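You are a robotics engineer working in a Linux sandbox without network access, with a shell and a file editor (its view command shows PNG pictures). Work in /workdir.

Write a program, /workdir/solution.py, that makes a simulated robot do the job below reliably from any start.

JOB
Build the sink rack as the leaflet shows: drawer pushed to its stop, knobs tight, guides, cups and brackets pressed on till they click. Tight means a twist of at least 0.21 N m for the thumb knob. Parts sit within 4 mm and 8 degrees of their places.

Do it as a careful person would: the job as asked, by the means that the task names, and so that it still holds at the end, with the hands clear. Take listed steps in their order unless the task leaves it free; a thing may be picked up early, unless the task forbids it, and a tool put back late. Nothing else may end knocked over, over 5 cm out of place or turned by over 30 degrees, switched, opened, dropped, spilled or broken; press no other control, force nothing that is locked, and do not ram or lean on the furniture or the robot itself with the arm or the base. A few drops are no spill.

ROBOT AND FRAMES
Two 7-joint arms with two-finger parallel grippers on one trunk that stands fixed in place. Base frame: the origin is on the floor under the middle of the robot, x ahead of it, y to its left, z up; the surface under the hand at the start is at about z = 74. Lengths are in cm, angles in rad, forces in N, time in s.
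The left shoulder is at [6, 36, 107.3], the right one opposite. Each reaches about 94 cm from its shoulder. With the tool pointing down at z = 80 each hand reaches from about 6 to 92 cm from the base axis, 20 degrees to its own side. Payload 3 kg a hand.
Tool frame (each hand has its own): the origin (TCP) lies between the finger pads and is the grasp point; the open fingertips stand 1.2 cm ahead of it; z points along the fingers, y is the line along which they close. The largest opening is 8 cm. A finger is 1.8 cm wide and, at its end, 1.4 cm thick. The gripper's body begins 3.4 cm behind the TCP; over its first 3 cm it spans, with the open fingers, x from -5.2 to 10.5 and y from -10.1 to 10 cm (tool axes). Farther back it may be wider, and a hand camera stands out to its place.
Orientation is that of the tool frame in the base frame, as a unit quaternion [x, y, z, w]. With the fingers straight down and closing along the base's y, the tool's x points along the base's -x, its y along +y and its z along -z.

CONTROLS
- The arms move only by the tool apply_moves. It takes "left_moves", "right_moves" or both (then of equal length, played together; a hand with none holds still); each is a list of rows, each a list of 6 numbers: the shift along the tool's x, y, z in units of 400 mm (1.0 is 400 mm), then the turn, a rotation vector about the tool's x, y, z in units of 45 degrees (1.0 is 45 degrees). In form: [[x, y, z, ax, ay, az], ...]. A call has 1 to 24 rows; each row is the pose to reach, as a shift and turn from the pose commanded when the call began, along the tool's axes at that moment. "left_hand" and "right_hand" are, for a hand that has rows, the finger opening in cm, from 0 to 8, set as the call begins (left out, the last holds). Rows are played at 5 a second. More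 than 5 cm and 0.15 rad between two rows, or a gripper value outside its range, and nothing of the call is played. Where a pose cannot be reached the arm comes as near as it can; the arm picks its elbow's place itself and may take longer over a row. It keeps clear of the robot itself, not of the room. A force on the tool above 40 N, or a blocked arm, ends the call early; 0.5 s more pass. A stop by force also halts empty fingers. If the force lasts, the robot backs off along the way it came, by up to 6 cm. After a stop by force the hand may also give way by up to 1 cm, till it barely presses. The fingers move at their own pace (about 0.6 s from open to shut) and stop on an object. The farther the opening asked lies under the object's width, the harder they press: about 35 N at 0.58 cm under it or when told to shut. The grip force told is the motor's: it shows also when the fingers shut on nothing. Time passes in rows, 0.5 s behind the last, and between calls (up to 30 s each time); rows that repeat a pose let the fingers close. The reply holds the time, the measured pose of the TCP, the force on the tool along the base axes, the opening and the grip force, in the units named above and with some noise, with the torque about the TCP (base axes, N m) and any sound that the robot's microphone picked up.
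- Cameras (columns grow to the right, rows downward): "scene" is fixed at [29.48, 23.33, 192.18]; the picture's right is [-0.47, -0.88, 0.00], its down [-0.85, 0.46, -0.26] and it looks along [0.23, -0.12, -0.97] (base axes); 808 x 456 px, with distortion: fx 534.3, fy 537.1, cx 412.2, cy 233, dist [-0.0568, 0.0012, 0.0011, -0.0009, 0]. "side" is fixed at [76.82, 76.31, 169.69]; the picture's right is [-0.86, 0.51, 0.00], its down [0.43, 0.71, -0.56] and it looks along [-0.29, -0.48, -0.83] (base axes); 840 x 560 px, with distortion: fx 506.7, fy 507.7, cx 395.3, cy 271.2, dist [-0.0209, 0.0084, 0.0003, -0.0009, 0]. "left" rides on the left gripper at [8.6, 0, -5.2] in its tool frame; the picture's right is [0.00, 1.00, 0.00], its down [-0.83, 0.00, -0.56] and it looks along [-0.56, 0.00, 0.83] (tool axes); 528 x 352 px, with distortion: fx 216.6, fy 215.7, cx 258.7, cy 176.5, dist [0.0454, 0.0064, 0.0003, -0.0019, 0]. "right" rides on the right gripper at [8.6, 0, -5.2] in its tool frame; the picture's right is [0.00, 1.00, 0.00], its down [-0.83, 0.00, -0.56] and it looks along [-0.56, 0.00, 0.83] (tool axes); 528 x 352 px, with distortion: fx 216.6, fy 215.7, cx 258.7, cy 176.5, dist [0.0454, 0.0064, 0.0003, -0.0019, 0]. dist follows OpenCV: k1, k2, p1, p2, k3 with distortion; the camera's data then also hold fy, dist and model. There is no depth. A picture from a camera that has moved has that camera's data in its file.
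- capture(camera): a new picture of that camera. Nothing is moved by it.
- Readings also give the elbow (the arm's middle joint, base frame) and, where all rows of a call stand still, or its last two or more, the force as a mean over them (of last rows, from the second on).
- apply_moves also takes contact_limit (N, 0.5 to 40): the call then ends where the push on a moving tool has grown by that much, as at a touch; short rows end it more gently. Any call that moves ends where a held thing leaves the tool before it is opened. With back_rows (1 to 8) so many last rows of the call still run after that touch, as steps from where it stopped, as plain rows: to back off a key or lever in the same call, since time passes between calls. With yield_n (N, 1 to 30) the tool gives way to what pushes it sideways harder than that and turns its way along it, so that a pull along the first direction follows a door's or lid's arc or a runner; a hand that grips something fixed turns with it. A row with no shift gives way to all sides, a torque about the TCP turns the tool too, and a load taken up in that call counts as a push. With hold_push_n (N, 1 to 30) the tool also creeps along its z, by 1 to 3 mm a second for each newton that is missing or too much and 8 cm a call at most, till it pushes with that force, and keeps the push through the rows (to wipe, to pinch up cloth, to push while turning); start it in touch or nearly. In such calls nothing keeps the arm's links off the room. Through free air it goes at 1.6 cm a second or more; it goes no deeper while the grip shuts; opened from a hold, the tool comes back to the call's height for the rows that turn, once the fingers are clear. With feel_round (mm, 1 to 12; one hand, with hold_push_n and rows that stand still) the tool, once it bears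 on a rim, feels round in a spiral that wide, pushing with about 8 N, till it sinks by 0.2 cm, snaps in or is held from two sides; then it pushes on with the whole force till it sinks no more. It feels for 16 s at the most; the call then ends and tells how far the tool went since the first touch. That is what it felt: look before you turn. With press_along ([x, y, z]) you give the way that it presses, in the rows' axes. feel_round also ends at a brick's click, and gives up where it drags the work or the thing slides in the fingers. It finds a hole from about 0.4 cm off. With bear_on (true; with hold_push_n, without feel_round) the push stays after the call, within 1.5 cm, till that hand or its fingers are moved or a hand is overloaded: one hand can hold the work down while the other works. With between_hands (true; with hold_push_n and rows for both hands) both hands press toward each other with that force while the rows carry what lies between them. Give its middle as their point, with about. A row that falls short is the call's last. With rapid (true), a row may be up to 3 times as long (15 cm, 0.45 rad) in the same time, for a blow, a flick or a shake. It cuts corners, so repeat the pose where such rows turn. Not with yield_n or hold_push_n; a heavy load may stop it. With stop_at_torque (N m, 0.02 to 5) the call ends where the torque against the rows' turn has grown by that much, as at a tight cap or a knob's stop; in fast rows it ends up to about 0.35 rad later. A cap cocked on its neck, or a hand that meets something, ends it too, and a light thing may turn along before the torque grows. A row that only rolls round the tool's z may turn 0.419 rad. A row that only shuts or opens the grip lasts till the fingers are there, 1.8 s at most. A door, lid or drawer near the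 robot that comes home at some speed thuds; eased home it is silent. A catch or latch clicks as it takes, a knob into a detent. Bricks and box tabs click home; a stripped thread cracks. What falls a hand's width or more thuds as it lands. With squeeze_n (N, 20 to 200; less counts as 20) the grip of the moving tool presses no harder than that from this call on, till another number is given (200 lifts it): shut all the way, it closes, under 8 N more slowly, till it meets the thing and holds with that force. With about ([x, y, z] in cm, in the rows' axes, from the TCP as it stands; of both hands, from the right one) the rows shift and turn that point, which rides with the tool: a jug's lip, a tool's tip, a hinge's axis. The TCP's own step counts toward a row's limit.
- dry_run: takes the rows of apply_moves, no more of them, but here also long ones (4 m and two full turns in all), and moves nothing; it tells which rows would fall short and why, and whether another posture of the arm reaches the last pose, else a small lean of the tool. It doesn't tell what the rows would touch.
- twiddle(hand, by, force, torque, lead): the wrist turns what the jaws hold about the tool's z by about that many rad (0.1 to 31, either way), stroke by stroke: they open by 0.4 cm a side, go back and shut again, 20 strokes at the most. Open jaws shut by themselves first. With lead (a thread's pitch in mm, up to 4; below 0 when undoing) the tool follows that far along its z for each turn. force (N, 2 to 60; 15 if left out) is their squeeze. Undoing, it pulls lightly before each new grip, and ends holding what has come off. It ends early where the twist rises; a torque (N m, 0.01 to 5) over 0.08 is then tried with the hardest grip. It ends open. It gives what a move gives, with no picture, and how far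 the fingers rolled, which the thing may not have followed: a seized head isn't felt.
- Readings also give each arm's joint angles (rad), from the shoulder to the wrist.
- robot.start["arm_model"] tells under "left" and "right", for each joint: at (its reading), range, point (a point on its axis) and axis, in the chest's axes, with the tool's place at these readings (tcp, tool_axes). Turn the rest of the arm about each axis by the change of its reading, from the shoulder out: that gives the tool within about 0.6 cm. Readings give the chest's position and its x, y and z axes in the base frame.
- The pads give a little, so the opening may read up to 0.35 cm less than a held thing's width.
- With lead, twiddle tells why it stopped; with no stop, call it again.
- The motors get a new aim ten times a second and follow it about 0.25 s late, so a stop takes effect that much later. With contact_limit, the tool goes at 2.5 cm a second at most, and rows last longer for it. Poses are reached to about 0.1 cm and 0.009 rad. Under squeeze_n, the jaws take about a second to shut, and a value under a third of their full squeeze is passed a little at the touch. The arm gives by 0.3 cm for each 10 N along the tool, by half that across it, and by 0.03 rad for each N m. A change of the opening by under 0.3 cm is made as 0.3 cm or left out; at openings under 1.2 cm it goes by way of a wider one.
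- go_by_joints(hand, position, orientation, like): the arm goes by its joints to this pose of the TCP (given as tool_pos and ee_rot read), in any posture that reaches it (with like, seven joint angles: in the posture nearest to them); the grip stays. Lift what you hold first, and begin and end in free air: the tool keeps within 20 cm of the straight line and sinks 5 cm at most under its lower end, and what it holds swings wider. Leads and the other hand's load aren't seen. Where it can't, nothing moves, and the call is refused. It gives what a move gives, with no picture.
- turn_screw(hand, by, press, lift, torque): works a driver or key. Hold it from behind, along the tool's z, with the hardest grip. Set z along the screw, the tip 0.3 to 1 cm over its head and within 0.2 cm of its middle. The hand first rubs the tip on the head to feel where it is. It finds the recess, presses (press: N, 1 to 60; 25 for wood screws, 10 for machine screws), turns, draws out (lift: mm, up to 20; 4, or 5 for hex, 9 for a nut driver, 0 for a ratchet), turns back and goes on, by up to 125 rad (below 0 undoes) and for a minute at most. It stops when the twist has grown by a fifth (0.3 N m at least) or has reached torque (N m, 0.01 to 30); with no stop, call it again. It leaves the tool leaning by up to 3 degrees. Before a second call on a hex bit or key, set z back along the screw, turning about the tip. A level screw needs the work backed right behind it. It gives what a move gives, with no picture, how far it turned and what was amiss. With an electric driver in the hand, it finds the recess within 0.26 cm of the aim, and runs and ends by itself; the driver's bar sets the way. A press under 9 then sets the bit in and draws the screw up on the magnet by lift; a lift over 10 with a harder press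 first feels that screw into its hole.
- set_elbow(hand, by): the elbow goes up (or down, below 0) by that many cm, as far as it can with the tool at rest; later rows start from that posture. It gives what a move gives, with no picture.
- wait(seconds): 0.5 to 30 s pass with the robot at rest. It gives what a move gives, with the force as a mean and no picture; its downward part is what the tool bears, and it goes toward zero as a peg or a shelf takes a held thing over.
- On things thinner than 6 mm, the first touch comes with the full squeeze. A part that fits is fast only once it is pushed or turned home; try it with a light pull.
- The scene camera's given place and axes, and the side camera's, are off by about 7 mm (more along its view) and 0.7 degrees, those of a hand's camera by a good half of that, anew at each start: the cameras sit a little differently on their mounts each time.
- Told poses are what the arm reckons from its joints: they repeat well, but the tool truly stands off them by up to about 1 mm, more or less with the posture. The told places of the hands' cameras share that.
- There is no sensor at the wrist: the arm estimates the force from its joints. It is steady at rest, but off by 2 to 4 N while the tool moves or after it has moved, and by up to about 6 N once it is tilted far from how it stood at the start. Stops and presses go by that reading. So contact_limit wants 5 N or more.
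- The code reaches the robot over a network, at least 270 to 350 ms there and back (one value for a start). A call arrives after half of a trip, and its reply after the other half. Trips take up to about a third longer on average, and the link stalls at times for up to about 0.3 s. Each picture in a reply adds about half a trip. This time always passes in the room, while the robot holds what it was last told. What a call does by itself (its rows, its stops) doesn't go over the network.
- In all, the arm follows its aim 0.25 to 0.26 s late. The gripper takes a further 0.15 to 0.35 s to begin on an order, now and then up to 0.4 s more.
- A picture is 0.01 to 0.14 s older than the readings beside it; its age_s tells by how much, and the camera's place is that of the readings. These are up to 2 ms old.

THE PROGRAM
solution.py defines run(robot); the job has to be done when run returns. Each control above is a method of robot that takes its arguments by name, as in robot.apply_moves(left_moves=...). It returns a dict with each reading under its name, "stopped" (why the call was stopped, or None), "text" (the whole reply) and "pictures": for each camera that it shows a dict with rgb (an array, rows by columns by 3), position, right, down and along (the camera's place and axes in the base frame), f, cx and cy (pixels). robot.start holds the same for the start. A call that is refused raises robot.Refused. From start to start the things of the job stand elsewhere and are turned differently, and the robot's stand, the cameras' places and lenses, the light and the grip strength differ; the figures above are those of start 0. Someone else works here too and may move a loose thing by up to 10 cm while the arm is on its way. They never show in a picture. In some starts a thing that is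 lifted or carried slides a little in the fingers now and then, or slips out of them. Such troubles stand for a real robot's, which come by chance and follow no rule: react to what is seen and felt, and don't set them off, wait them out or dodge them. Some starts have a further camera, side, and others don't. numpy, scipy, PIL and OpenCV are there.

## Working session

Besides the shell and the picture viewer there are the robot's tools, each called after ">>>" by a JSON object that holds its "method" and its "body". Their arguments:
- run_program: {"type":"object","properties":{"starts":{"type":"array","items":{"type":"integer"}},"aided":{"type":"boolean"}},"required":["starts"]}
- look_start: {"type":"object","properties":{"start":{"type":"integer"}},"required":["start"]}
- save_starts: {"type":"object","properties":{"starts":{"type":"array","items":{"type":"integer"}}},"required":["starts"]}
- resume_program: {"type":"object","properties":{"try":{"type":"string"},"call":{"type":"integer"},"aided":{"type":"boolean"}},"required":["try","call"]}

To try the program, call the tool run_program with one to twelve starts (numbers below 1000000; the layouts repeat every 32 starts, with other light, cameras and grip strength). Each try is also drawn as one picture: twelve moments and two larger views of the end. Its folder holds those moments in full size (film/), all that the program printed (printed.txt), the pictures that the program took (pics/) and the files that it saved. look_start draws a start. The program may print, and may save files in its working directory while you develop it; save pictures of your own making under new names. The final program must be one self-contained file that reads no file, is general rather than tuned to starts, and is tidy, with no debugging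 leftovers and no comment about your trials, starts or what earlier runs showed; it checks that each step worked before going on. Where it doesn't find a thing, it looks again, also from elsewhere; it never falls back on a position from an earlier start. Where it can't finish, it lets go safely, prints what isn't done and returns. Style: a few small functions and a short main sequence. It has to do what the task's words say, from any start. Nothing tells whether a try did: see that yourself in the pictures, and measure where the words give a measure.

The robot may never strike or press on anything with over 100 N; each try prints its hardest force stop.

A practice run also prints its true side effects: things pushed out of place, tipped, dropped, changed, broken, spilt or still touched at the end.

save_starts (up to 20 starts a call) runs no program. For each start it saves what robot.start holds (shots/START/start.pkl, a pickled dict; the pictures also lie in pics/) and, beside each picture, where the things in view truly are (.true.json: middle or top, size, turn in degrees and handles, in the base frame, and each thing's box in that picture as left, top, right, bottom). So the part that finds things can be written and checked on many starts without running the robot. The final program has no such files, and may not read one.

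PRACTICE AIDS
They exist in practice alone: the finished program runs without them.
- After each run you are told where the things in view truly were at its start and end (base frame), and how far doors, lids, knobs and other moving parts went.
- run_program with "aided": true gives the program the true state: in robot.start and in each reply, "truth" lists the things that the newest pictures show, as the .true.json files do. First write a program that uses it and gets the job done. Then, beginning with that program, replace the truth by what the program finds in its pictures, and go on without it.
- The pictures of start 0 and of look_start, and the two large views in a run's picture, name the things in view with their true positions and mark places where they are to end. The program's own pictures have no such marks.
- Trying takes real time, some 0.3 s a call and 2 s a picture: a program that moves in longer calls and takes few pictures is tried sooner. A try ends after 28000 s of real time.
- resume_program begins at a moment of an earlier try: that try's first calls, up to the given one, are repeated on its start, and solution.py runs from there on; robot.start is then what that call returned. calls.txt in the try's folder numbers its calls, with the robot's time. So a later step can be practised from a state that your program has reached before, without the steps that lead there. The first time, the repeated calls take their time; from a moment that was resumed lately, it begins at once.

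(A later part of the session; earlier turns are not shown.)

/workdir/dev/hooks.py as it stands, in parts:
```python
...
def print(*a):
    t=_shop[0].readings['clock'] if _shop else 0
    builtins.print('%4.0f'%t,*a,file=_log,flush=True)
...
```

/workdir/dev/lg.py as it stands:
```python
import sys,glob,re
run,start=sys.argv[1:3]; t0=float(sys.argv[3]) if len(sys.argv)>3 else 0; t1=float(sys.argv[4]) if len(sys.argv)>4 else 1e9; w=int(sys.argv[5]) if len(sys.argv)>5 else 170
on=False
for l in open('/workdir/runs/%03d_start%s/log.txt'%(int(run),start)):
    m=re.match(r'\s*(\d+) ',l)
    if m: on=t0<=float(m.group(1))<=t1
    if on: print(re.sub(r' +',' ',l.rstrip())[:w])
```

```bash
cd /workdir/dev; cat sh.py; python sh.py 27 58 1250 1462 3 1.0; awk '$2>1250 && $2<1450' ../runs/027_start58/trace.txt | cut -c1-250
```

```text
from off import *
import sys
a=sys.argv[1:]; show(int(a[0]),int(a[1]),float(a[2]),float(a[3]),int(a[4]) if len(a)>4 else 3,float(a[5]) if len(a)>5 else 1.0,model=len(a)<7)
515 1252.2 apply_moves right 6 [76.2, -12.85, 94.06] [0.718, -0.696, -0.01, 0.003] [-0.126, 0.857, 0.658, 1.281, -0.508, 1.185, -1.047] [-1.7, -0.3, 0.2] 2.64
517 1254.1 apply_moves right 2 [76.21, -12.79, 93.39] [0.718, -0.696, -0.01, 0.003] [-0.124, 0.866, 0.654, 1.285, -0.51, 1.175, -1.044] [-1.6, -0.6, -0.2] 2.64
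519 1257.3 apply_moves right 11 [76.21, -12.79, 92.37] [0.718, -0.696, -0.009, 0.001] [-0.124, 0.873, 0.648, 1.295, -0.513, 1.15, -1.042] [-1.2, -0.9, 0.0] 2.64
521 1274.8 twiddle right 0 [76.27, -12.85, 92.34] [-0.292, 0.956, 0.012, -0.004] [0.023, 0.805, 0.412, 1.311, -0.304, 1.098, -0.131] [-0.4, -2.1, -0.4] 4.18
523 1276.3 apply_moves right 1 [76.38, -12.75, 92.22] [-0.292, 0.957, 0.0, 0.001] [0.037, 0.803, 0.401, 1.314, -0.323, 1.087, -0.115] [-0.9, -1.0, 0.1] 4.18
524 1323.7 twiddle right 0 [76.07, -12.42, 92.39] [-0.003, 1.0, -0.006, 0.005] [0.236, 0.752, 0.126, 1.339, -0.117, 1.051, 0.379] [-0.5, -1.3, 0.1] 6.26
526 1325.5 apply_moves right 2 [75.69, -12.68, 92.3] [-0.004, 1.0, 0.002, 0.004] [0.225, 0.737, 0.133, 1.368, -0.103, 1.037, 0.368] [1.2, 1.9, 2.4] 6.29
527 1378.7 twiddle right 0 [75.16, -13.03, 92.11] [-0.283, 0.959, 0.001, 0.007] [0.192, 0.714, 0.168, 1.419, -0.127, 1.005, -0.187] [-1.1, 0.0, -0.4] 4.15
529 1380.2 apply_moves right 1 [75.13, -12.9, 92.2] [-0.283, 0.959, 0.003, 0.004] [0.194, 0.719, 0.171, 1.407, -0.124, 1.019, -0.187] [-0.9, -0.6, -0.3] 4.15
530 1442.8 twiddle right 0 [75.08, -13.06, 93.45] [0.717, -0.697, -0.006, -0.005] [0.07, 0.724, 0.333, 1.396, -0.234, 1.058, -1.161] [-0.9, -0.4, 0.8] 7.97
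531 1444.4 apply_moves right 4 [75.06, -13.13, 96.37] [0.718, -0.696, -0.005, -0.006] [0.065, 0.688, 0.342, 1.382, -0.223, 1.105, -1.168] [-0.8, 0.6, 0.1] 7.97
532 1445.4 apply_moves right 1 [75.08, -13.16, 99.51] [0.717, -0.697, -0.006, -0.007] [0.063, 0.658, 0.347, 1.347, -0.211, 1.168, -1.175] [-0.8, 0.0, -0.5] 7.97
533 1447.3 apply_moves right 5 [67.83, -8.77, 106.9] [-0.705, 0.709, 0.0, -0.002] [0.098, 0.428, 0.391, 1.518, -0.171, 1.232, -1.052] [-1.2, -0.9, -0.6] 7.97
```

View /workdir/v/a.png

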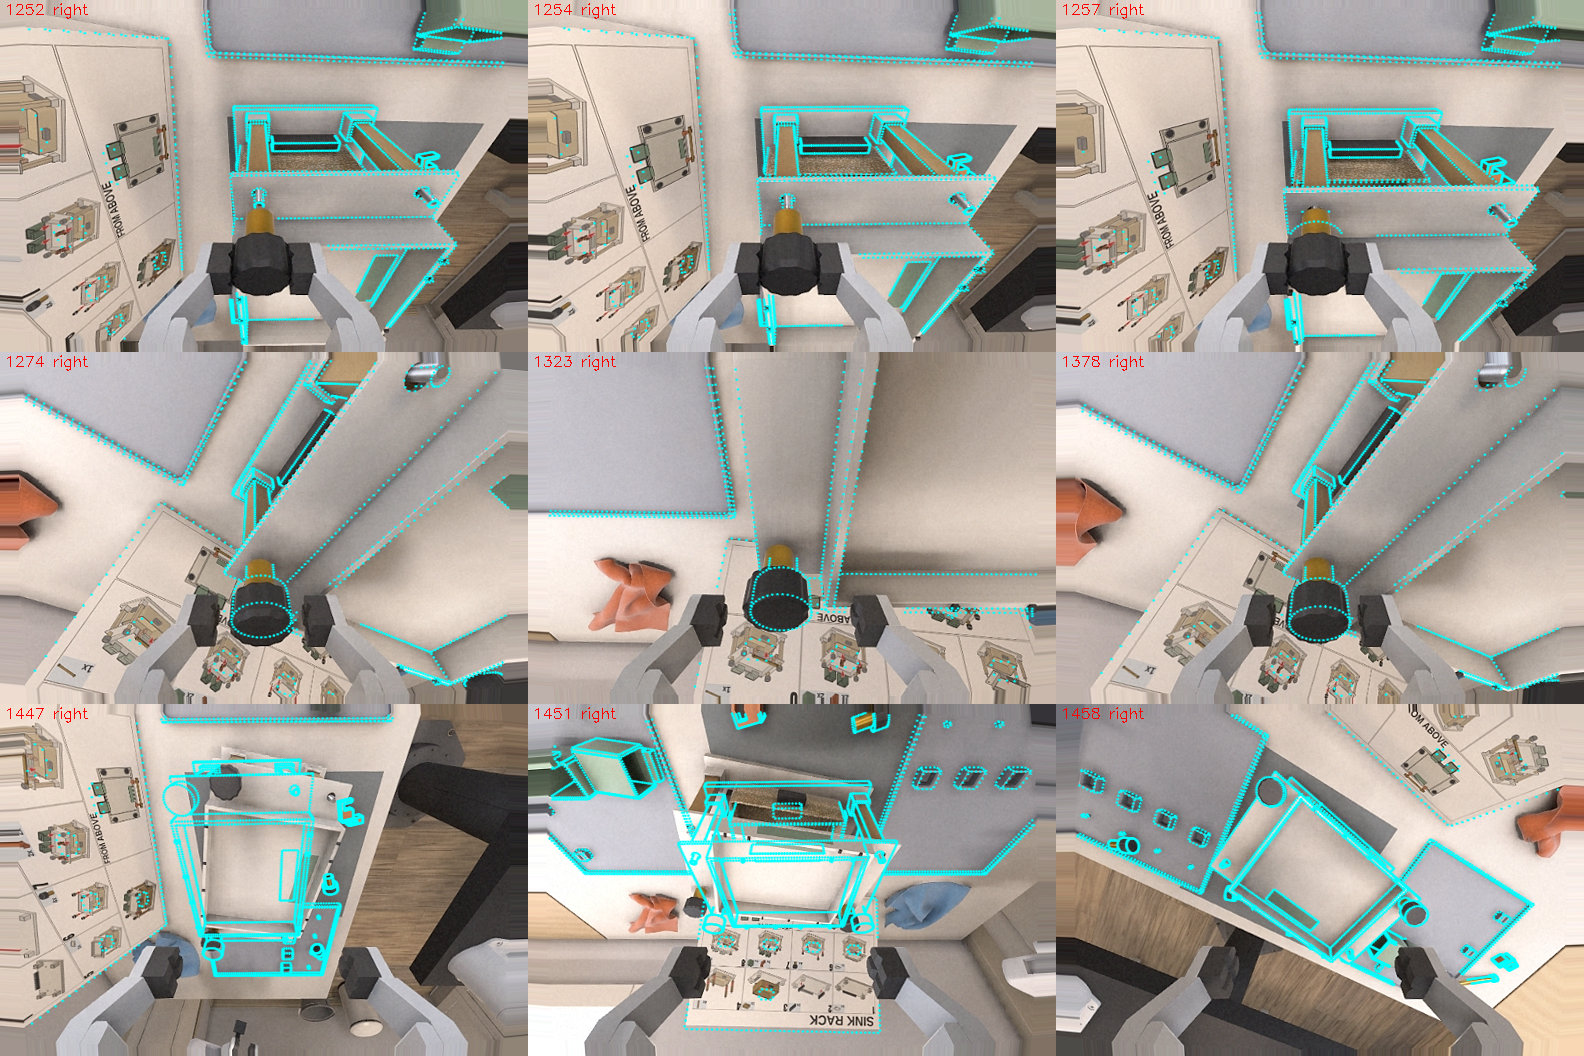

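```bash
cd /workdir/dev; cat > tw.py <<'E'
import glob,re,sys,numpy as np
rows=[]
for d in sorted(glob.glob('/workdir/runs/02[3-9]_start*')+glob.glob('/workdir/runs/03*_start*')):
    try: T=[l for l in open(d+'/trace.txt')]
    except: continue
    L=open(d+'/log.txt').read()
    prev={}
    for l in T:
        p=l.split(' ',5); side=p[3]; v=re.findall(r'\[([^\]]*)\]',l); pos=np.array(eval(v[0])); w=float(l.split()[-1]); j=np.array(eval(v[2])); f=np.array(eval(v[3]))
        if p[2]=='twiddle':
            q=prev[side]
            rows.append((d[-11:].strip('/s'),float(p[1]),side,q[0][2],pos[2],w,np.linalg.norm((pos-q[0])[:2]),np.hypot(pos[0]-6,pos[1]-(36 if side=='left' else -36)),np.abs(j-q[1])[:6].max()))
        prev[side]=(pos,j)
z=np.array([r[3] for r in rows]); w=np.array([r[5] for r in rows])
print(len(rows),'z pct',np.percentile(z,[1,10,50,90,99]))
for r in rows:
    if abs(r[5]-4.17)>0.12 or r[6]>0.45: print(r[0],r[1],r[2],'z %.2f>%.2f w %.2f dxy %.2f reach %.0f dj %.2f'%r[3:])
E
python tw.py; grep -n "FINGERTIP\|SHELF_TOP\|SHELF_FLOOR" ../src/b_models.py; grep -n "KNOB" -A12 ../src/b_models.py | sed -n 1,60p
```

```text
645 z pct [92.1344 92.2    92.28   92.43   93.0156]
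024_start45 2205.0 left z 92.14>92.15 w 4.28 dxy 0.66 reach 62 dj 0.12
025_start48 2174.4 left z 92.15>92.19 w 4.29 dxy 0.09 reach 68 dj 0.11
025_start79 1093.3 left z 92.18>92.04 w 4.34 dxy 0.09 reach 65 dj 0.23
025_start96 1559.2 right z 92.29>92.08 w 0.00 dxy 0.79 reach 69 dj 0.09
025_start96 1626.1 right z 91.90>92.08 w 0.00 dxy 0.57 reach 71 dj 0.21
025_start96 1713.8 right z 91.96>92.03 w 4.20 dxy 0.90 reach 73 dj 0.22
025_start96 1956.8 right z 92.26>92.21 w 6.36 dxy 0.10 reach 77 dj 0.49
025_start96 2365.7 right z 92.30>92.30 w 6.27 dxy 0.44 reach 63 dj 0.25
027_start58 1323.7 right z 92.22>92.39 w 6.26 dxy 0.45 reach 74 dj 0.28
027_start58 1378.7 right z 92.30>92.11 w 4.15 dxy 0.64 reach 73 dj 0.05
027_start58 1442.8 right z 92.20>93.45 w 7.97 dxy 0.17 reach 73 dj 0.16
027_start58 2197.7 right z 93.13>93.21 w 0.00 dxy 0.92 reach 60 dj 0.12
027_start58 2329.6 left z 93.43>93.60 w 7.92 dxy 0.69 reach 71 dj 0.30
027_start58 2336.9 left z 93.70>93.71 w 0.00 dxy 0.04 reach 71 dj 0.00
027_start62 2041.8 left z 92.13>92.06 w 4.30 dxy 0.04 reach 69 dj 0.10
027_start63 1425.1 right z 92.25>92.35 w 4.18 dxy 0.59 reach 67 dj 0.88
027_start85 1691.7 right z 92.22>92.03 w 4.30 dxy 0.09 reach 79 dj 0.34
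5:FINGERTIP, HALF_FINGER, WIDEST = 1.2, 0.9, 8.0
15:    steps = [(HALF_FINGER, 1.4, -0.5, FINGERTIP), (1.05, 2.0, -1.7, -0.5), (1.05, 2.7, -3.4, -1.7)]
84:        lead = FINGERTIP * np.cos(np.radians(tilt)) + HALF_FINGER * abs(np.sin(np.radians(tilt)))
151:PLATE_TOP, POST_LENGTH, SHELF_FLOOR, SHELF_TOP, SHELF_WALL = 1.38, 12.5, 0.4, 2.85, 7.1
201:    pieces = [block(about(0, 12.5), about(0, 7.3), (0, SHELF_FLOOR), 'white')]
202:    pieces += walls(about(0, 8.64), about(0, 7.3), (SHELF_FLOOR, SHELF_TOP), 0.39, 'white')
205:        pieces += [block(about(a * span + b * half, 0.12), about(v, 0.2), (SHELF_TOP, 3.16), 'dark') for a in SIDES for b in SIDES]
206:    marks = [(oblong(about(0, 4), (-6.5, -4.5)), SHELF_FLOOR, 'green')]
207:    marks += [(circle(0.47, u, v, 12), SHELF_FLOOR, 'dark') for u, v in STUDS]
212:    return Kind('shelf', Shape(pieces, marks), [('green', (0, -5.5, SHELF_FLOOR), 4)], grips=grips, plain=0.38)
296:FLOORS = {DRAWER_TRAY: 0.4, SHELF_TRAY: 0.4, BASE: PLATE_TOP, DRAWER: 0.3, SHELF: SHELF_FLOOR}
291:KNOB, BRACKET, CUP, ROD, LEAFLET = knob_kind(), bracket_kind(), cup_kind(), rod_kind(), leaflet_kind()
292-DRAWER_TRAY = tray_kind([(7.5, -6.8, 4.5, 0.2, 3.15), (10, 0.45, 0.92, 0.9, 1.9), (10, 10.4, 0.92, 0.9, 1.9),
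293-                         (-5, -13.1, 0.3, 1, 1.8), (5, -13.1, 0.3, 1, 1.8)])
294-SHELF_TRAY = tray_kind([(u * 3.2, -4.97, 1.25, 1.25, 2) for u in (-3, -1, 1, 3)]
295-                       + [(u * 3.3, -11.55, 0.22, 0.22, 1.2) for u in (-3, -1, 1, 3)])
296-FLOORS = {DRAWER_TRAY: 0.4, SHELF_TRAY: 0.4, BASE: PLATE_TOP, DRAWER: 0.3, SHELF: SHELF_FLOOR}
297:COUNTS = {BASE: 1, DRAWER: 1, SHELF: 1, POST: 4, CUP: 2, ROD: 1, BRACKET: 2, KNOB: 4, GUIDE: 2}
298-
299-
300-@dataclass(eq=False)
301-class Thing:
302-    """A thing where it is; `fitted` marks a part of the rack, `stuck` lists the headings in which it would not slide."""
303-    kind: Kind
304-    pose: np.ndarray
305-    fitted: bool = False
306-    stuck: list = field(default_factory=list)
307-
308-    @property
309-    def middle(self):
```

```bash
cd /workdir/dev; python sh.py 27 58 1465 1520 3 1.0; awk '$2>1470 && $2<1506' ../runs/027_start58/trace.txt | cut -c1-250
```

```text
544 1471.8 apply_moves right 13 [71.34, -14.26, 95.87] [0.001, 0.993, 0.001, 0.122] [0.387, 0.438, -0.059, 1.831, -0.089, 0.642, 0.403] [-1.8, -1.2, 0.5] 7.97
546 1475.8 apply_moves right 12 [70.89, -14.39, 97.85] [-0.644, 0.765, -0.001, -0.002] [0.141, 0.511, 0.216, 1.602, -0.124, 1.045, -1.005] [-0.8, -0.4, 0.1] 7.97
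547 1477.2 apply_moves right 3 [70.85, -14.34, 94.52] [-0.64, 0.768, 0.003, -0.005] [0.145, 0.553, 0.211, 1.623, -0.129, 0.99, -0.991] [-0.5, -0.7, 0.6] 4.18
548 1479.4 apply_moves right 7 [70.86, -14.29, 91.78] [-0.64, 0.768, 0.003, 0.002] [0.145, 0.585, 0.208, 1.651, -0.136, 0.92, -0.988] [-1.3, -1.3, 0.3] 4.18
549 1481.2 apply_moves right 3 [70.86, -14.29, 91.79] [-0.642, 0.767, 0.003, 0.002] [0.145, 0.585, 0.209, 1.651, -0.136, 0.92, -0.993] [-1.4, -1.0, 0.2] 2.69
550 1496.6 twiddle right 0 [70.75, -14.63, 91.92] [0.077, 0.997, -0.001, -0.004] [0.363, 0.572, -0.052, 1.651, 0.035, 0.927, 0.452] [-3.2, -4.3, 1.3] 4.2
551 1498.3 apply_moves right 4 [70.75, -14.23, 94.91] [0.076, 0.997, -0.001, -0.004] [0.367, 0.536, -0.051, 1.628, 0.033, 0.986, 0.457] [-1.7, -0.3, 0.0] 4.25
552 1499.4 apply_moves right 1 [70.81, -14.61, 97.88] [0.076, 0.997, 0.0, -0.004] [0.361, 0.497, -0.052, 1.609, 0.031, 1.044, 0.452] [-1.4, -0.7, -0.3] 4.25
554 1503.5 apply_moves right 14 [70.87, -13.9, 95.53] [0.703, -0.701, -0.085, -0.085] [0.003, 0.522, 0.325, 1.696, 0.093, 0.881, -1.347] [-1.4, -0.6, -1.0] 7.94
```

View /workdir/v/a.png

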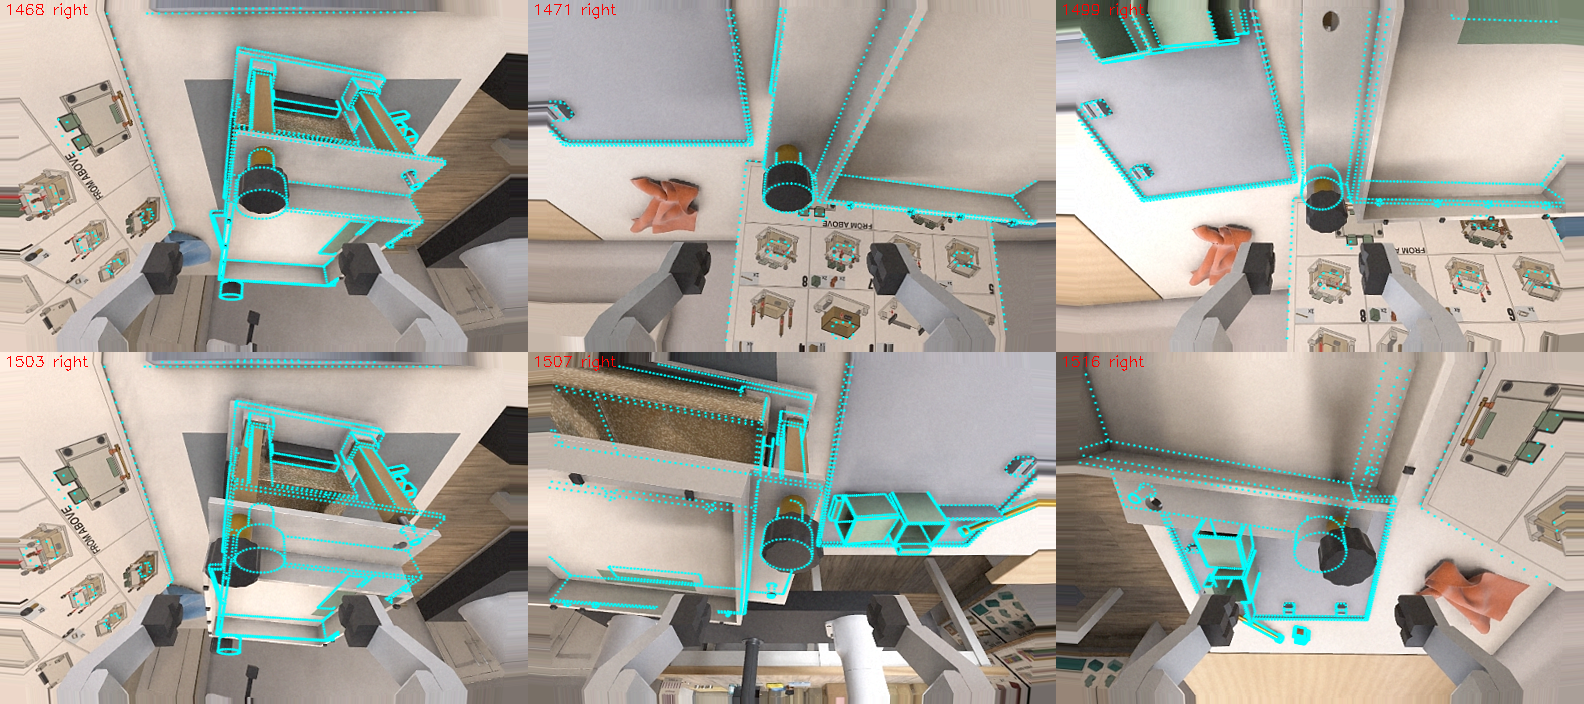

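```bash
cd /workdir/dev; python lg.py 27 85 2105 2900 200; sed -n 60,150p ../src/b_models.py; grep -n "def knob_kind" -A14 ../src/b_models.py
```

```text
2107 CHECKPOINT 11 794
2115 inspect knob [52. 41.9 75.4] 2 1.05 [0. 0.1]
2115 pick knob [52. 41.9 75.4] left [1. 0.2 1.9] 3.76 0.7 15.6 5.4 0.36 [ 0.01 -0. -1. ]
2120 front 1.1
2120 shift [0.01 0.25]
2127 clasp left 3.76 3.77 24.5 [ 0.4 -2.3 -1. ] 0.04
2130 held left 1 3.77 [0.59 0.47] [0.03 0. 0.03 0.01 0.47 0.61]
2130 options left inf 9.7 233
2130 meeting 8 9.5 [ 70. -22. 98.] [[0.15, -0.94, -0.31], [0.09, 0.99, -0.08]]
2143 the knob has left the left hand
2158 find rack 3 1.11 [0.03 0.07]
2158 rack 3 0.51 [-0. 0.01 -0.08 -0.02 0.09 0.02]
2178 gather knob 0.63 [ 64. -23.2 75.8]
2197 inspect knob [ 64. -23.2 75.8] 2 0.41 [ 6.9 25.7]
2212 inspect knob [ 64. -23.2 75.8] 2 0.46 [6.6 7.3]
2230 inspect knob [ 57.6 -23.6 75.8] 3 0.29 [ 0.4 149.3]
2230 gather knob 0.61 [ 48.6 -31.1 75. ]
2249 inspect knob [ 48.6 -31.1 75. ] 2 0.33 [10.1 52. ]
2258 inspect knob [ 48.6 -31.1 75. ] 2 0.24 [14.5 80.1]
2258 gather knob 0.5 [65.7 46.1 75.8]
2276 inspect knob [65.7 46.1 75.8] 2 0.58 [ 15.7 129.3]
2287 inspect knob [65.3 33.7 75.8] 2 0.29 [0.6 8.1]
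2400 review: gone cup [57. 10.6 76.5]
2400 review: tray 1.61 [0. 0.1]
2400 review: tray 1.15 [0. 0.]
2400 gather cup 0.83 [56.4 8.3 76.5]
2400 gather knob 0.25 [63.9 3.7 75.8]
2425 inspect cup [56.4 8.3 76.5] 2 0.86 [0.1 0.6]
2425 gather knob 0.29 [ 57.1 -24.8 75.8]
2425 a knob is nowhere to be seen
2450 find rack 3 1.23 [0.05 0.06]
2450 rack 3 0.53 [-0. -0.01 0. -0.06 -0.03 0.01]
2564 review: tray 1.55 [0. 0.]
2564 review: tray 1.19 [0. 0.1]
2564 gather knob 0.3 [ 56.6 -12. 75.8]
2564 gather knob 0.32 [ 57.7 -11.8 76. ]
2564 a knob is nowhere to be seen
2607 find rack 3 1.15 [0.04 0.01]
2607 rack 3 0.5 [-0. -0. 0.01 -0.01 0.03 0.01]
2734 review: gone rod [ 57. -17.3 75.1]
2734 review: tray 1.56 [0. 0.]
2734 review: tray 1.01 [0. 0.]
2734 gather rod 0.85 [ 57.2 -18.1 75.6]
2734 gather knob 0.34 [62.9 5.4 89.5]
2759 inspect rod [ 57.2 -18.1 75.6] 2 0.91 [0.1 0.6]
2759 gather knob 0.29 [ 65.2 -29.4 75.8]
2759 a knob is nowhere to be seen
2779 find rack 3 1.11 [0.02 0.05]
2779 rack 3 0.46 [ 0.01 -0. -0.02 -0.09 -0.09 -0.01]
2875 review: tray 1.58 [0. 0.]
2875 review: tray 1.17 [0.3 0. ]
2875 gather knob 0.28 [62.3 19.8 89.6]
2875 gather knob 0.3 [62.3 19.4 89.8]
class Grip:
    """Where the tool stands on a part. `fits` marks a grip with which the part can be put in its place. The open fingers
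    leave `play` on each side and may stay back by `give`. Grips of one `family` differ only by a turn that leaves the part alike."""
    pose: np.ndarray
    width: float
    cost: float
    fits: bool
    play: float
    give: float
    family: int = 0

    @property
    def opening(self):
        return min(WIDEST, self.width + 2 * self.play)

    def boxes(self):
        """What the hand fills as it comes in along its axis and closes."""
        return hand_boxes(self.width, self.opening) - [[[0, 0, 6], [0, 0, 0]]]


def pinch(tip, approach, closing, width, tilts=(0,), cost=0.0, fits=False, play=0.7, give=0.45):
    """Grips whose fingertips come as far as `tip`: one for each tilt and each side for the camera."""
    grips = []
    for tilt in tilts:
        lead = FINGERTIP * np.cos(np.radians(tilt)) + HALF_FINGER * abs(np.sin(np.radians(tilt)))
        pose = frame(tip - lead * approach, approach, closing) @ turn(Y, tilt)
        grips += [Grip(pose @ turn(Z, roll), width, cost + abs(tilt) / 40, fits, play, give) for roll in (0, 180)]
    return grips


def leaning(*degrees):
    return (0, *degrees, *(-angle for angle in degrees))


@dataclass(eq=False)
class Kind:
    """A sort of thing. Each of its `cues` is a tint, the points where it may show best and the size of the patch; `rests` are
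    the ways it can lie flat and `leans` some ways it can lean; `alike` are the turns that leave it the same, `twins` those
    that leave it nearly so but for some dark `telltales`, and `spin` is the axis about which it is round. `plain` is the merit
    that it has when well seen."""
    name: str
    shape: Shape
    cues: list = ()
    rests: list = field(default_factory=lambda: [SAME])
    leans: list = field(default_factory=list)
    grips: list = field(default_factory=list)
    alike: list = field(default_factory=lambda: [SAME])
    spin: np.ndarray = None
    yaws: range = range(0, 360, 15)
    margin: float = 0.05
    twins: list = ()
    dark_parts: list = ()
    plain: float = 0.55

    def levers(self, pose):
        """How far the thing, in that pose, reaches out from each of the room's axes through its middle."""
        corners = (self.shape.corners - self.shape.middle) @ pose[:3, :3].T
        return np.sqrt(((corners ** 2).sum(1, keepdims=True) - corners ** 2).max(0))

    def spread(self, pose):
        """How far off a first guess at its pose may be."""
        loose, levers = bool(self.leans), self.levers(pose)
        return np.r_[[0.4 + 0.05 * self.shape.radius] * 2, 0.3 * loose, [0.12 * loose] * 2, 0.4 / np.sqrt(levers[2] + 3)]

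    def slack(self, pose):
        """How far off a good guess may be."""
        turning = np.minimum(0.35 / self.levers(pose), 0.15)
        return np.r_[0.35, 0.35, 0.15, turning[:2] if self.leans else [0.004] * 2, turning[2]]

    def angle(self, pose, other):
        """Degrees between two poses, as far as they can be told apart."""
        if self.spin is None:
            return min(gap(pose @ same, other)[1] for same in self.alike)
        axis = other[:3, :3] @ self.spin
        return np.degrees(np.arccos(np.clip(max((pose @ same)[:3, :3] @ self.spin @ axis for same in self.alike), -1, 1)))

    def __post_init__(self):
        grips = []
        for (family, grip), same in itertools.product(enumerate(self.grips), self.alike):
            pose = same @ grip.pose
            fresh = all(np.abs(pose - other.pose).max() > 1e-6 for other in grips)
            if fresh and outside(grip.boxes(), carry(inv(pose), self.shape.points)) > -0.04:
                grips.append(replace(grip, pose=pose, family=family))
        self.grips = grips


def turns(axis, count):
    return [turn(axis, 360 * k / count) for k in range(count)]


SIDES = (-1, 1)
215:def knob_kind():
216-    pieces = [cylinder(0.8, (0, 2.2), 'brass'), cylinder(1.4, (2.2, 3.76), 'dark')]
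217-    grips = pinch((0, 0, 2.3), -Z, Y, 2.8, fits=True) + pinch((-0.95, 0, 3.1), -X, Y, 2.8, leaning(15, 30))
218-    grips += pinch((-0.95, 0, 1.05), -X, Y, 1.6, leaning(15, 30), 0.2) + pinch((0, 0, 1.6), Z, Y, 1.6, cost=0.2)
219-    grips += pinch((-0.95, 0, 1.88), -X, Z, 3.76, leaning(22), 1.5, give=0.85)
220-    rests, leans = ([turn(Y, tilt) for tilt in tilts] for tilts in ((90, 0, 180), (76, 64, 103)))
221-    cues = [('brass', (0, 0, 1.1), 2), ('dark', (0, 0, 3.5), 3)]
222-    return Kind('knob', Shape(pieces, pitch=0.2), cues, rests, leans, grips, turns(Z, 16), Z)
223-
224-
225-def hook(half, tint):
226-    """The cap and the lip that go over a wall of the shelf; the lip lies toward -y."""
227-    lip = [(-0.22, 0), (-0.55, 0), (-0.55, -1.2), (-0.5, -1.2), (-0.22, -0.95)]
228-    return [block(about(0, half), about(0, 0.55), (0, 1), tint), Prism(lip, about(0, half), tint, axis=0)]
229-
```

```bash
cd /workdir/dev; python sh.py 27 85 2108 2146 3 1.0; awk '$2>2119 && $2<2147' ../runs/027_start85/trace.txt | cut -c1-250; grep -n "STOP\|SOUND" ../runs/027_start85/log.txt | awk -F: '$2>2100' | head -5;  grep -h "has left" -B6 ../runs/02[357]_start*/log.txt | grep "has left\|pick\|clasp" | cut -c1-150
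```

```text
799 2120.4 apply_moves left 17 [51.78, 41.99, 82.28] [0.259, 0.966, -0.002, 0.004] [-0.278, 0.253, 0.133, 2.524, -0.075, 0.361, -0.604] [0.9, -0.2, -1.2] 7.99
801 2122.4 apply_moves left 3 [51.82, 42.06, 79.11] [0.263, 0.965, -0.002, 0.004] [-0.262, 0.349, 0.108, 2.505, -0.108, 0.286, -0.59] [0.8, -0.8, 1.2] 5.21
802 2124.6 apply_moves left 7 [51.93, 41.93, 76.38] [0.264, 0.965, -0.002, 0.004] [-0.239, 0.433, 0.084, 2.482, -0.129, 0.225, -0.571] [0.5, -2.3, -0.8] 5.21
803 2126.6 apply_moves left 3 [51.93, 41.93, 76.38] [0.264, 0.965, -0.002, 0.004] [-0.241, 0.433, 0.084, 2.482, -0.129, 0.225, -0.571] [0.4, -2.3, -1.0] 3.77
804 2128.5 apply_moves left 5 [51.86, 41.99, 78.92] [0.263, 0.965, -0.002, 0.004] [-0.26, 0.356, 0.106, 2.505, -0.11, 0.281, -0.585] [0.8, 0.1, -0.4] 3.77
805 2129.7 apply_moves left 2 [51.87, 41.92, 81.88] [0.263, 0.965, -0.002, 0.004] [-0.278, 0.267, 0.133, 2.52, -0.082, 0.353, -0.606] [1.9, -1.1, -1.0] 3.77
807 2135.6 apply_moves right 21 [68.08, -34.7, 100.03] [0.546, 0.476, 0.506, -0.468] [-0.852, 0.679, 0.635, 1.81, 1.108, 1.422, 0.857] [-1.1, 1.9, 0.5] 7.99
808 2137.2 apply_moves right 4 [68.66, -36.16, 99.47] [0.637, 0.365, 0.39, -0.556] [-0.808, 0.696, 0.572, 1.749, 1.079, 1.461, 1.283] [-0.3, 0.6, 0.3] 7.99
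810 2143.1 apply_moves left 21 [58.15, 19.41, 96.0] [0.578, 0.786, -0.153, 0.16] [-0.244, 0.112, 0.487, 2.307, 0.62, 0.644, -1.518] [2.6, -3.8, -0.8] 0.0
811 2144.4 apply_moves left 2 [58.15, 19.43, 96.38] [0.578, 0.786, -0.153, 0.16] [-0.244, 0.105, 0.485, 2.306, 0.618, 0.653, -1.515] [1.9, -1.9, 0.7] 0.0
812 2146.0 apply_moves left 4 [62.38, 22.28, 104.75] [0.498, 0.859, -0.06, 0.104] [-0.216, 0.051, 0.421, 2.121, 0.218, 0.826, -0.984] [1.6, -1.7, -1.8] 7.99
508:4288 SOUND heard: snap
588:4641 SOUND heard: snap
1578 pick knob [44.9 16.4 75.4] right [ 1.1 -0.5  0.9] 1.6 0.7 8.7 3.8 0.08 [ 0.43  0.14 -0.89]
1604   clasp right 1.6 1.48 39.2 [-1.   1.  -0.8] 0.0
1606 the knob has left the right hand
1699   clasp right 2.8 2.64 38.8 [-2.6  2.6  0.5] -0.02
1716 the knob has left the right hand
1772 pick knob [62.7 -7.  75.6] right [0.9 0.  1. ] 1.6 0.7 9.3 4.3 0.2 [-0.2   0.16 -0.97]
1787   clasp right 1.6 1.51 38.7 [-1.6  1.2  0. ] -0.12
1788 the knob has left the right hand
2265 the knob has left the left hand
1040 pick shelf [57.3 38.  76. ] left [ 0.  -7.1  2. ] 0.39 0.9 0.3 0.0 0.45 [ 0.  0. -1.]
1050   clasp left 0.39 0.4 38.9 [-1.6  1.3  0.1] -0.01
1052 the shelf has left the left hand
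1994   clasp right 1.6 1.39 38.8 [-1.  -1.5  1.2] 0.03
1998 the knob has left the right hand
2781   clasp left 1.2 1.13 38.9 [-1.5  1.5  3. ] -0.03
2797 the bracket has left the left hand
3217 the cup has left the left hand
3292 the cup has left the right hand
 547 pick drawer [ 67.8 -19.   77.4] left [-8.1  0.   5.1] 0.25 1.0 0.0 0.0 0.45 [-0.  0. -1.]
 570   clasp left 0.25 0.28 29.7 [0.6 0.5 0.7] -0.01
 573 the drawer has left the left hand
 861 pick post [56.7 47.7 81.4] left [ 0.   0.  11.9] 1.6 0.7 0.0 0.0 0.45 [-0.  0. -1.]
 874   clasp left 1.6 1.54 29.5 [ 0.3 -0.3  0. ] 0.11
 880 the post has left the left hand
1561   clasp left 1.6 1.5 43.4 [-1.  -0.6  1.4] -0.01
1580 the knob has left the left hand
 825 pick post [55.4 34.8 81.4] left [ 0.   0.  11.9] 1.6 0.7 0.0 0.0 0.45 [ 0. -0. -1.]
 837   clasp left 1.6 1.56 40.7 [ 0.1 -1.6  1.1] 0.03
 848 the post has left the left hand
1211   clasp right 1.6 1.56 41.4 [ 0.5 -1.2 -0.5] 0.05
1232 the post has left the right hand
 547   clasp right 1 0.91 33.9 [ 0.3 -0.7 -1.5] -0.01
 563 the guide has left the right hand
2723 the cup has left the right hand
 293 pick knob [89.3 25.1 75.4] left [0.4 0.  1. ] 1.6 0.7 0.9 0.6 0.45 [ 0.24 -0.09 -0.97]
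 305   clasp left 1.6 1.5 32.9 [-0.8 -0.2  1.6] -0.01
 317 the knob has left the left hand
1157 pick post [65.3 39.8 81.4] left [ 0.   0.  11.9] 1.6 0.7 0.0 0.0 0.45 [ 0.  0. -1.]
1170   clasp left 1.6 1.56 33.0 [-1.2  1.  -1.6] 0.01
1176 the post has left the left hand
1879   clasp right 1.6 1.51 44.2 [-4.   0.6 -0.5] -0.02
1894 the knob has left the right hand
2198   clasp left 2.8 0.0 33.2 [ 1.4  0.2 -1.6] 0.06
2224 the knob has left the right hand
 708   clasp right 1 0.95 33.9 [-0.5 -0.9  1. ] 0.01
 729 the guide has left the right hand
 853 pick post [52.1 35.  81.4] left [ 0.   0.  11.9] 1.6 0.7 0.0 0.0 0.45 [-0.  0. -1.]
 872   clasp left 1.6 1.53 41.4 [ 2.3  1.9 -0.7] -0.03
 881 the post has left the left hand
2511   clasp left 1.2 1.16 41.4 [ 1.  -0.2 -2.4] 0.01
2531 the bracket has left the left hand
 445   clasp left 1 0.96 33.0 [-0.5  1.9 -1.1] -0.0
 464 the guide has left the left hand
 683 pick post [60.3 33.4 81.4] left [ 0.   0.  11.9] 1.6 0.7 0.0 0.0 0.45 [-0.  0. -1.]
 696   clasp left 1.6 1.55 26.8 [0.4 0.2 0.8] -0.05
 698 the post has left the left hand
1207   clasp left 2.8 2.7 27.0 [-0.6  2.7  0.6] 0.01
1219 the knob has left the left hand
1350   clasp left 2.8 2.7 27.1 [-2.5  1.7  2.5] -0.14
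1364 the knob has left the left hand
1443   clasp left 3.76 3.78 26.6 [0.5 0.  0.8] -0.06
1455 the knob has left the left hand
3148   clasp right 1.1 1.08 27.0 [-0.3  0.5 -1.4] 0.08
3160 the bracket has left the right hand
3523   clasp left 5.6 5.55 26.9 [0.4 2.5 2. ] 0.02
3539 the cup has left the left hand
 299 pick knob [89.3 24.9 75.4] left [0.4 0.  1. ] 1.6 0.7 1.2 0.6 0.45 [ 0.24 -0.09 -0.97]
 308   clasp left 1.6 1.54 25.2 [ 1.  -0.1 -0.7] 0.04
 324 the knob has left the left hand
 441 pick guide [ 83.1 -38.5  74.5] right [-1.2  1.1  1. ] 2 0.7 10.0 1.0 0.24 [ 0.06  0.08 -1.  ]
 457   clasp right 2 1.97 24.9 [-1.7  0.2  3.5] -0.07
 462 the guide has left the right hand
2127   clasp left 3.76 3.77 24.5 [ 0.4 -2.3 -1. ] 0.04
2143 the knob has left the left hand
```

View /workdir/v/a.png

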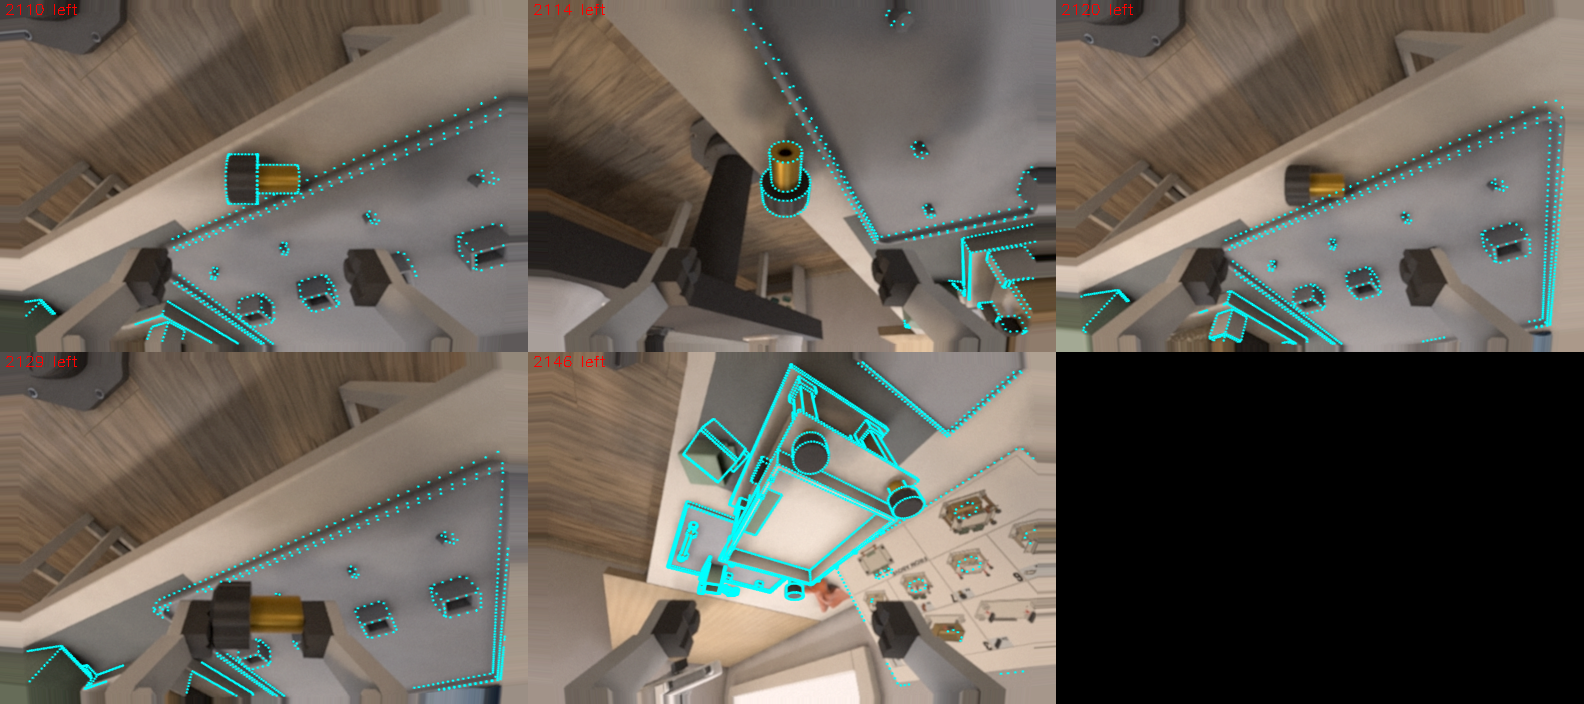

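```bash
cd /workdir/runs; for s in 56 62 63 80 92 85 69 65 67 71 72; do echo "== $s"; grep -E "^ *[0-9]+ (the |a |no |there |that |STOP|SOUND heard: (pop|thud)|drag|review|shift rack|press home|put down|Traceback)|SLID|no swing" 027_start$s/log.txt | grep -v "torque asked" | sed 's/  */ /g' | cut -c1-130 | awk -v s=$s '!(s==85 && $1>2140 && $1<4143)'; done; ls 027_start85
```

```text
== 56
 347 put down knob [ 76. -35.4 75.4]
 401 put down bracket [63.1 60.9 75. ]
 445 put down cup [70.7 66.3 74.7]
1079 the other arm is in the way
1139 held right 1 1.42 [0.33 0.51] [-0.15 0.01 -0.18 0. 0.08 0.06] [-1.26 0.02 0.28 -0.13 0.22 -0.14] SLID
1150 held right 2 1.42 [0.11 0.4 ] [ 0.17 -0.02 0.04 0.19 -2.22 0.3 ] [-0.88 0.01 0.05 0.03 1.84 0. ] SLID
2566 put down bracket [62.8 42.7 76.8]
2584 that grip on the bracket does not take it to its place
== 62
 334 put down knob [65.2 43.9 75.4]
 488 drag guide [ 45.8 -22.9 74.9] [-1.9 -0.5 0. ] [ 0. 0. -1.]
 637 STOP 272 stopped in row 4 (left hand): it sank and bears again, or is held from two sides; the commanded pose is now the meas
 938 held left 1 1.57 [0.53 0.63] [-0.01 0.01 0.01 0.09 -0.33 -0.09] [-0.18 0.01 0.1 0.14 0.28 -0.05] SLID
 994 the other arm is in the way
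1852 no swing right [ 1.2 0.9 0.2 1.5 -1.3 0.7 -1.2]
1853 the right arm finds no way
== 63
 315 put down bracket [ 80.5 -49.8 75. ]
 360 put down cup [79.2 21.5 74.7]
 565 STOP 234 stopped in row 4 (left hand): it sank and bears again, or is held from two sides; the commanded pose is now the meas
 943 the other arm is in the way
1585 STOP 586 stopped in row 4 (right hand): it sank and bears again, or is held from two sides; the commanded pose is now the mea
1825 STOP 619 stopped in row 1 (left hand): the force on the tool passed its limit at 40 N (the readings are from after the stop);
== 80
 354 put down drawer [57.8 5. 74. ]
 384 drag guide [ 91.2 -20.5 74.4] [ -3.4 -12.6 0. ] [ 0.53 -0.23 -0.82]
 521 held left 1 0.95 [0.53 0.69] [ 0.01 0.01 0.02 0.11 -0.06 0.01] [-0.13 0.01 0.17 0.02 -0.91 -0.02] SLID
 571 drag guide [89.2 -9.1 74.5] [-1.4 -1.4 0. ] [ 0.57 -0.01 -0.82]
 665 STOP 283 stopped in row 4 (left hand): it sank and bears again, or is held from two sides; the commanded pose is now the meas
 746 shift rack base [-5.8 1.6 0. ]
 806 held left 1 1.54 [0.4 0.59] [-0.1 -0.01 -0.02 -0.2 -0.6 0. ] [-0.7 -0. 0.29 -0.17 1.66 0.01] SLID
1035 the other arm is in the way
1671 put down knob [77.6 40.6 75.8]
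== 92
 318 put down knob [74.6 49.3 75.4]
 457 STOP 182 stopped in row 4 (right hand): it sank and bears again, or is held from two sides; the commanded pose is now the mea
 638 held right 3 0.25 [0.2 0.42] [ 0.09 -0.02 -0.06 -0.16 -3.06 -0.28] [-0.05 -0.03 1.24 0.81 -0.1 -0.33] SLID
 728 there is no room to lay the cup down
 728 put down cup [54. 1.9 74.7]
 748 shift rack base [-3.9 1. 0. ]
 886 put down cup [ 83. -22.3 75.1]
 943 the other arm is in the way
1124 the other arm is in the way
1540 STOP 636 stopped in row 4 (right hand): it sank and bears again, or is held from two sides; the commanded pose is now the mea
2167 STOP 788 stopped in row 4 (left hand): it sank and bears again, or is held from two sides; the commanded pose is now the meas
2524 drag bracket [ 92.7 -44.8 74.8] [-1.7 -1. 0. ] [ 0.55 0.15 -0.82]
2556 drag bracket [ 92.3 -45. 74.7] [-2.3 8.7 0. ] [ 0.56 -0.14 -0.82]
2586 there is no way to take the bracket
2642 there is no way to take the bracket
2696 there is no way to take the bracket
2751 there is no way to take the bracket
2874 review: tray 1.68 [0. 0.]
2874 review: tray 1.18 [0. 0.3]
2892 drag bracket [ 92.4 -45. 74.8] [-2.8 -2.8 0. ] [ 0.55 0.15 -0.82]
3052 the robot refused: row 1 steps farther than a row can; nothing moved
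3055 the other arm is in the way
3055 the other arm is in the way
3059 the other arm is in the way
== 85
 311 put down knob [ 62. -15. 75.8]
 324 the knob has left the left hand
 333 drag cup [90. 10.9 76.4] [-3. 5.2 0. ] [ 0.57 -0.05 -0.82]
 374 put down cup [59.6 9.9 74.7]
 462 the guide has left the right hand
 501 put down knob [70.2 61.5 75.4]
 930 put down bracket [ 69.7 -10.3 75.4]
 946 shift rack base [-5.2 3. 0. ]
1231 the other arm is in the way
1237 the other arm is in the way
4474 put down bracket [ 63.9 -12.4 75.4]
4491 that grip on the bracket does not take it to its place
== 69
 368 put down cup [84.6 45.9 74.7]
 464 the guide has left the left hand
1104 the other arm is in the way
2622 put down bracket [ 75.9 -31.8 75.4]
2639 that grip on the bracket does not take it to its place
== 65
 331 drag guide [ 70. -32.6 74.5] [ 1.6 -5.8 0. ] [-0. 0. -1.]
 347 STOP 123 stopped in row 11 (right hand): the force on the tool passed its limit at 40 N (the readings are from after the stop
 522 drag guide [ 70.9 -22.9 74.5] [ -0. -17. 0.] [-0. -0. -1.]
1020 the other arm is in the way
1438 STOP 607 stopped in row 4 (right hand): it sank and bears again, or is held from two sides; the commanded pose is now the mea
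2774 the left hand did not get hold of the rod
2840 held left 1 0.91 [0.49 0.59] [ 0.12 0. -0.05 -0.01 0.07 -0.08] [ 0.21 -0.01 -0.32 0.05 -4.85 -0.15] SLID
== 67
 386 put down knob [ 77.2 -39.4 75.4]
 429 put down bracket [ 80.7 -45.7 75. ]
 472 put down cup [44.4 -3.4 74.7]
 642 STOP 275 stopped in row 4 (right hand): it sank and bears again, or is held from two sides; the commanded pose is now the mea
 881 the post has left the left hand
1049 drag post [52.4 22.3 74.8] [-5.8 -1.6 0. ] [ 0.07 -0.34 -0.94]
1272 the other arm is in the way
1386 held left 1 2.65 [0.51 0.67] [-0.19 0. 0.02 -0.16 -0.8 -0.01] [-0.33 0. 0.08 -0.17 0.17 -0.01] SLID
2268 STOP 860 stopped in row 4 (right hand): it sank and bears again, or is held from two sides; the commanded pose is now the mea
2531 the bracket has left the left hand
2969 held left 1 1.02 [0.42 0.55] [0.02 0.02 0.15 0.78 0.22 0.32] [-0.06 0.03 0.58 0.13 0.04 -0.28] SLID
== 71
 426 STOP 171 stopped in row 4 (right hand): it sank and bears again, or is held from two sides; the commanded pose is now the mea
 898 the other arm is in the way
== 72
 344 put down cup [59.2 64.3 74.7]
 422 SOUND heard: pop
 425 press home guide left 0.0 [-0. 0. 3.2]
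 698 the post has left the left hand
 940 drag post [60.4 21.4 74.8] [-1.7 1. 0. ] [ 0.57 -0. -0.82]
1100 the other arm is in the way
1219 the knob has left the left hand
1344 held right 2 1.46 [0.34 0.42] [ 0.03 -0.02 -0.06 0.6 -1.6 0.02] [ 0.03 -0.02 -0.01 0.7 -2.28 0.02] SLID
1364 the knob has left the left hand
1455 the knob has left the left hand
2122 drag knob [58.7 -1.7 75.9] [-1.9 -0.5 0. ] [ 0.11 0.33 -0.94]
2408 there is no way to take the knob
2408 shift rack shelf [1. 1.7 0. ]
2444 drag knob [67.5 -2.6 75.9] [-13. 0. 0.] [ 0.06 0.57 -0.82]
2909 the knob does not sit right
3160 the bracket has left the right hand
3526 held left 1 5.55 [0.53 0.66] [-0. 0.01 -0.13 0.13 0.45 0.09] [-0. 0.01 -0.11 0.1 -0.1 0.26] SLID
3539 the cup has left the left hand
3731 held right 1 0.9 [0.42 0.53] [-0.05 -0.01 -0.02 0.08 -0.6 -0.05] [-0.13 -0. 0.09 0.01 -2.08 0.09] SLID
calls.txt
cp_0.pkl
cp_1.pkl
cp_10.pkl
cp_11.pkl
cp_12.pkl
cp_13.pkl
cp_14.pkl
cp_2.pkl
cp_3.pkl
cp_4.pkl
cp_5.pkl
cp_6.pkl
cp_7.pkl
cp_8.pkl
cp_9.pkl
end.pkl
film
film.png
log.txt
pics
printed.txt
solution.py
states.pkl
trace.txt
```

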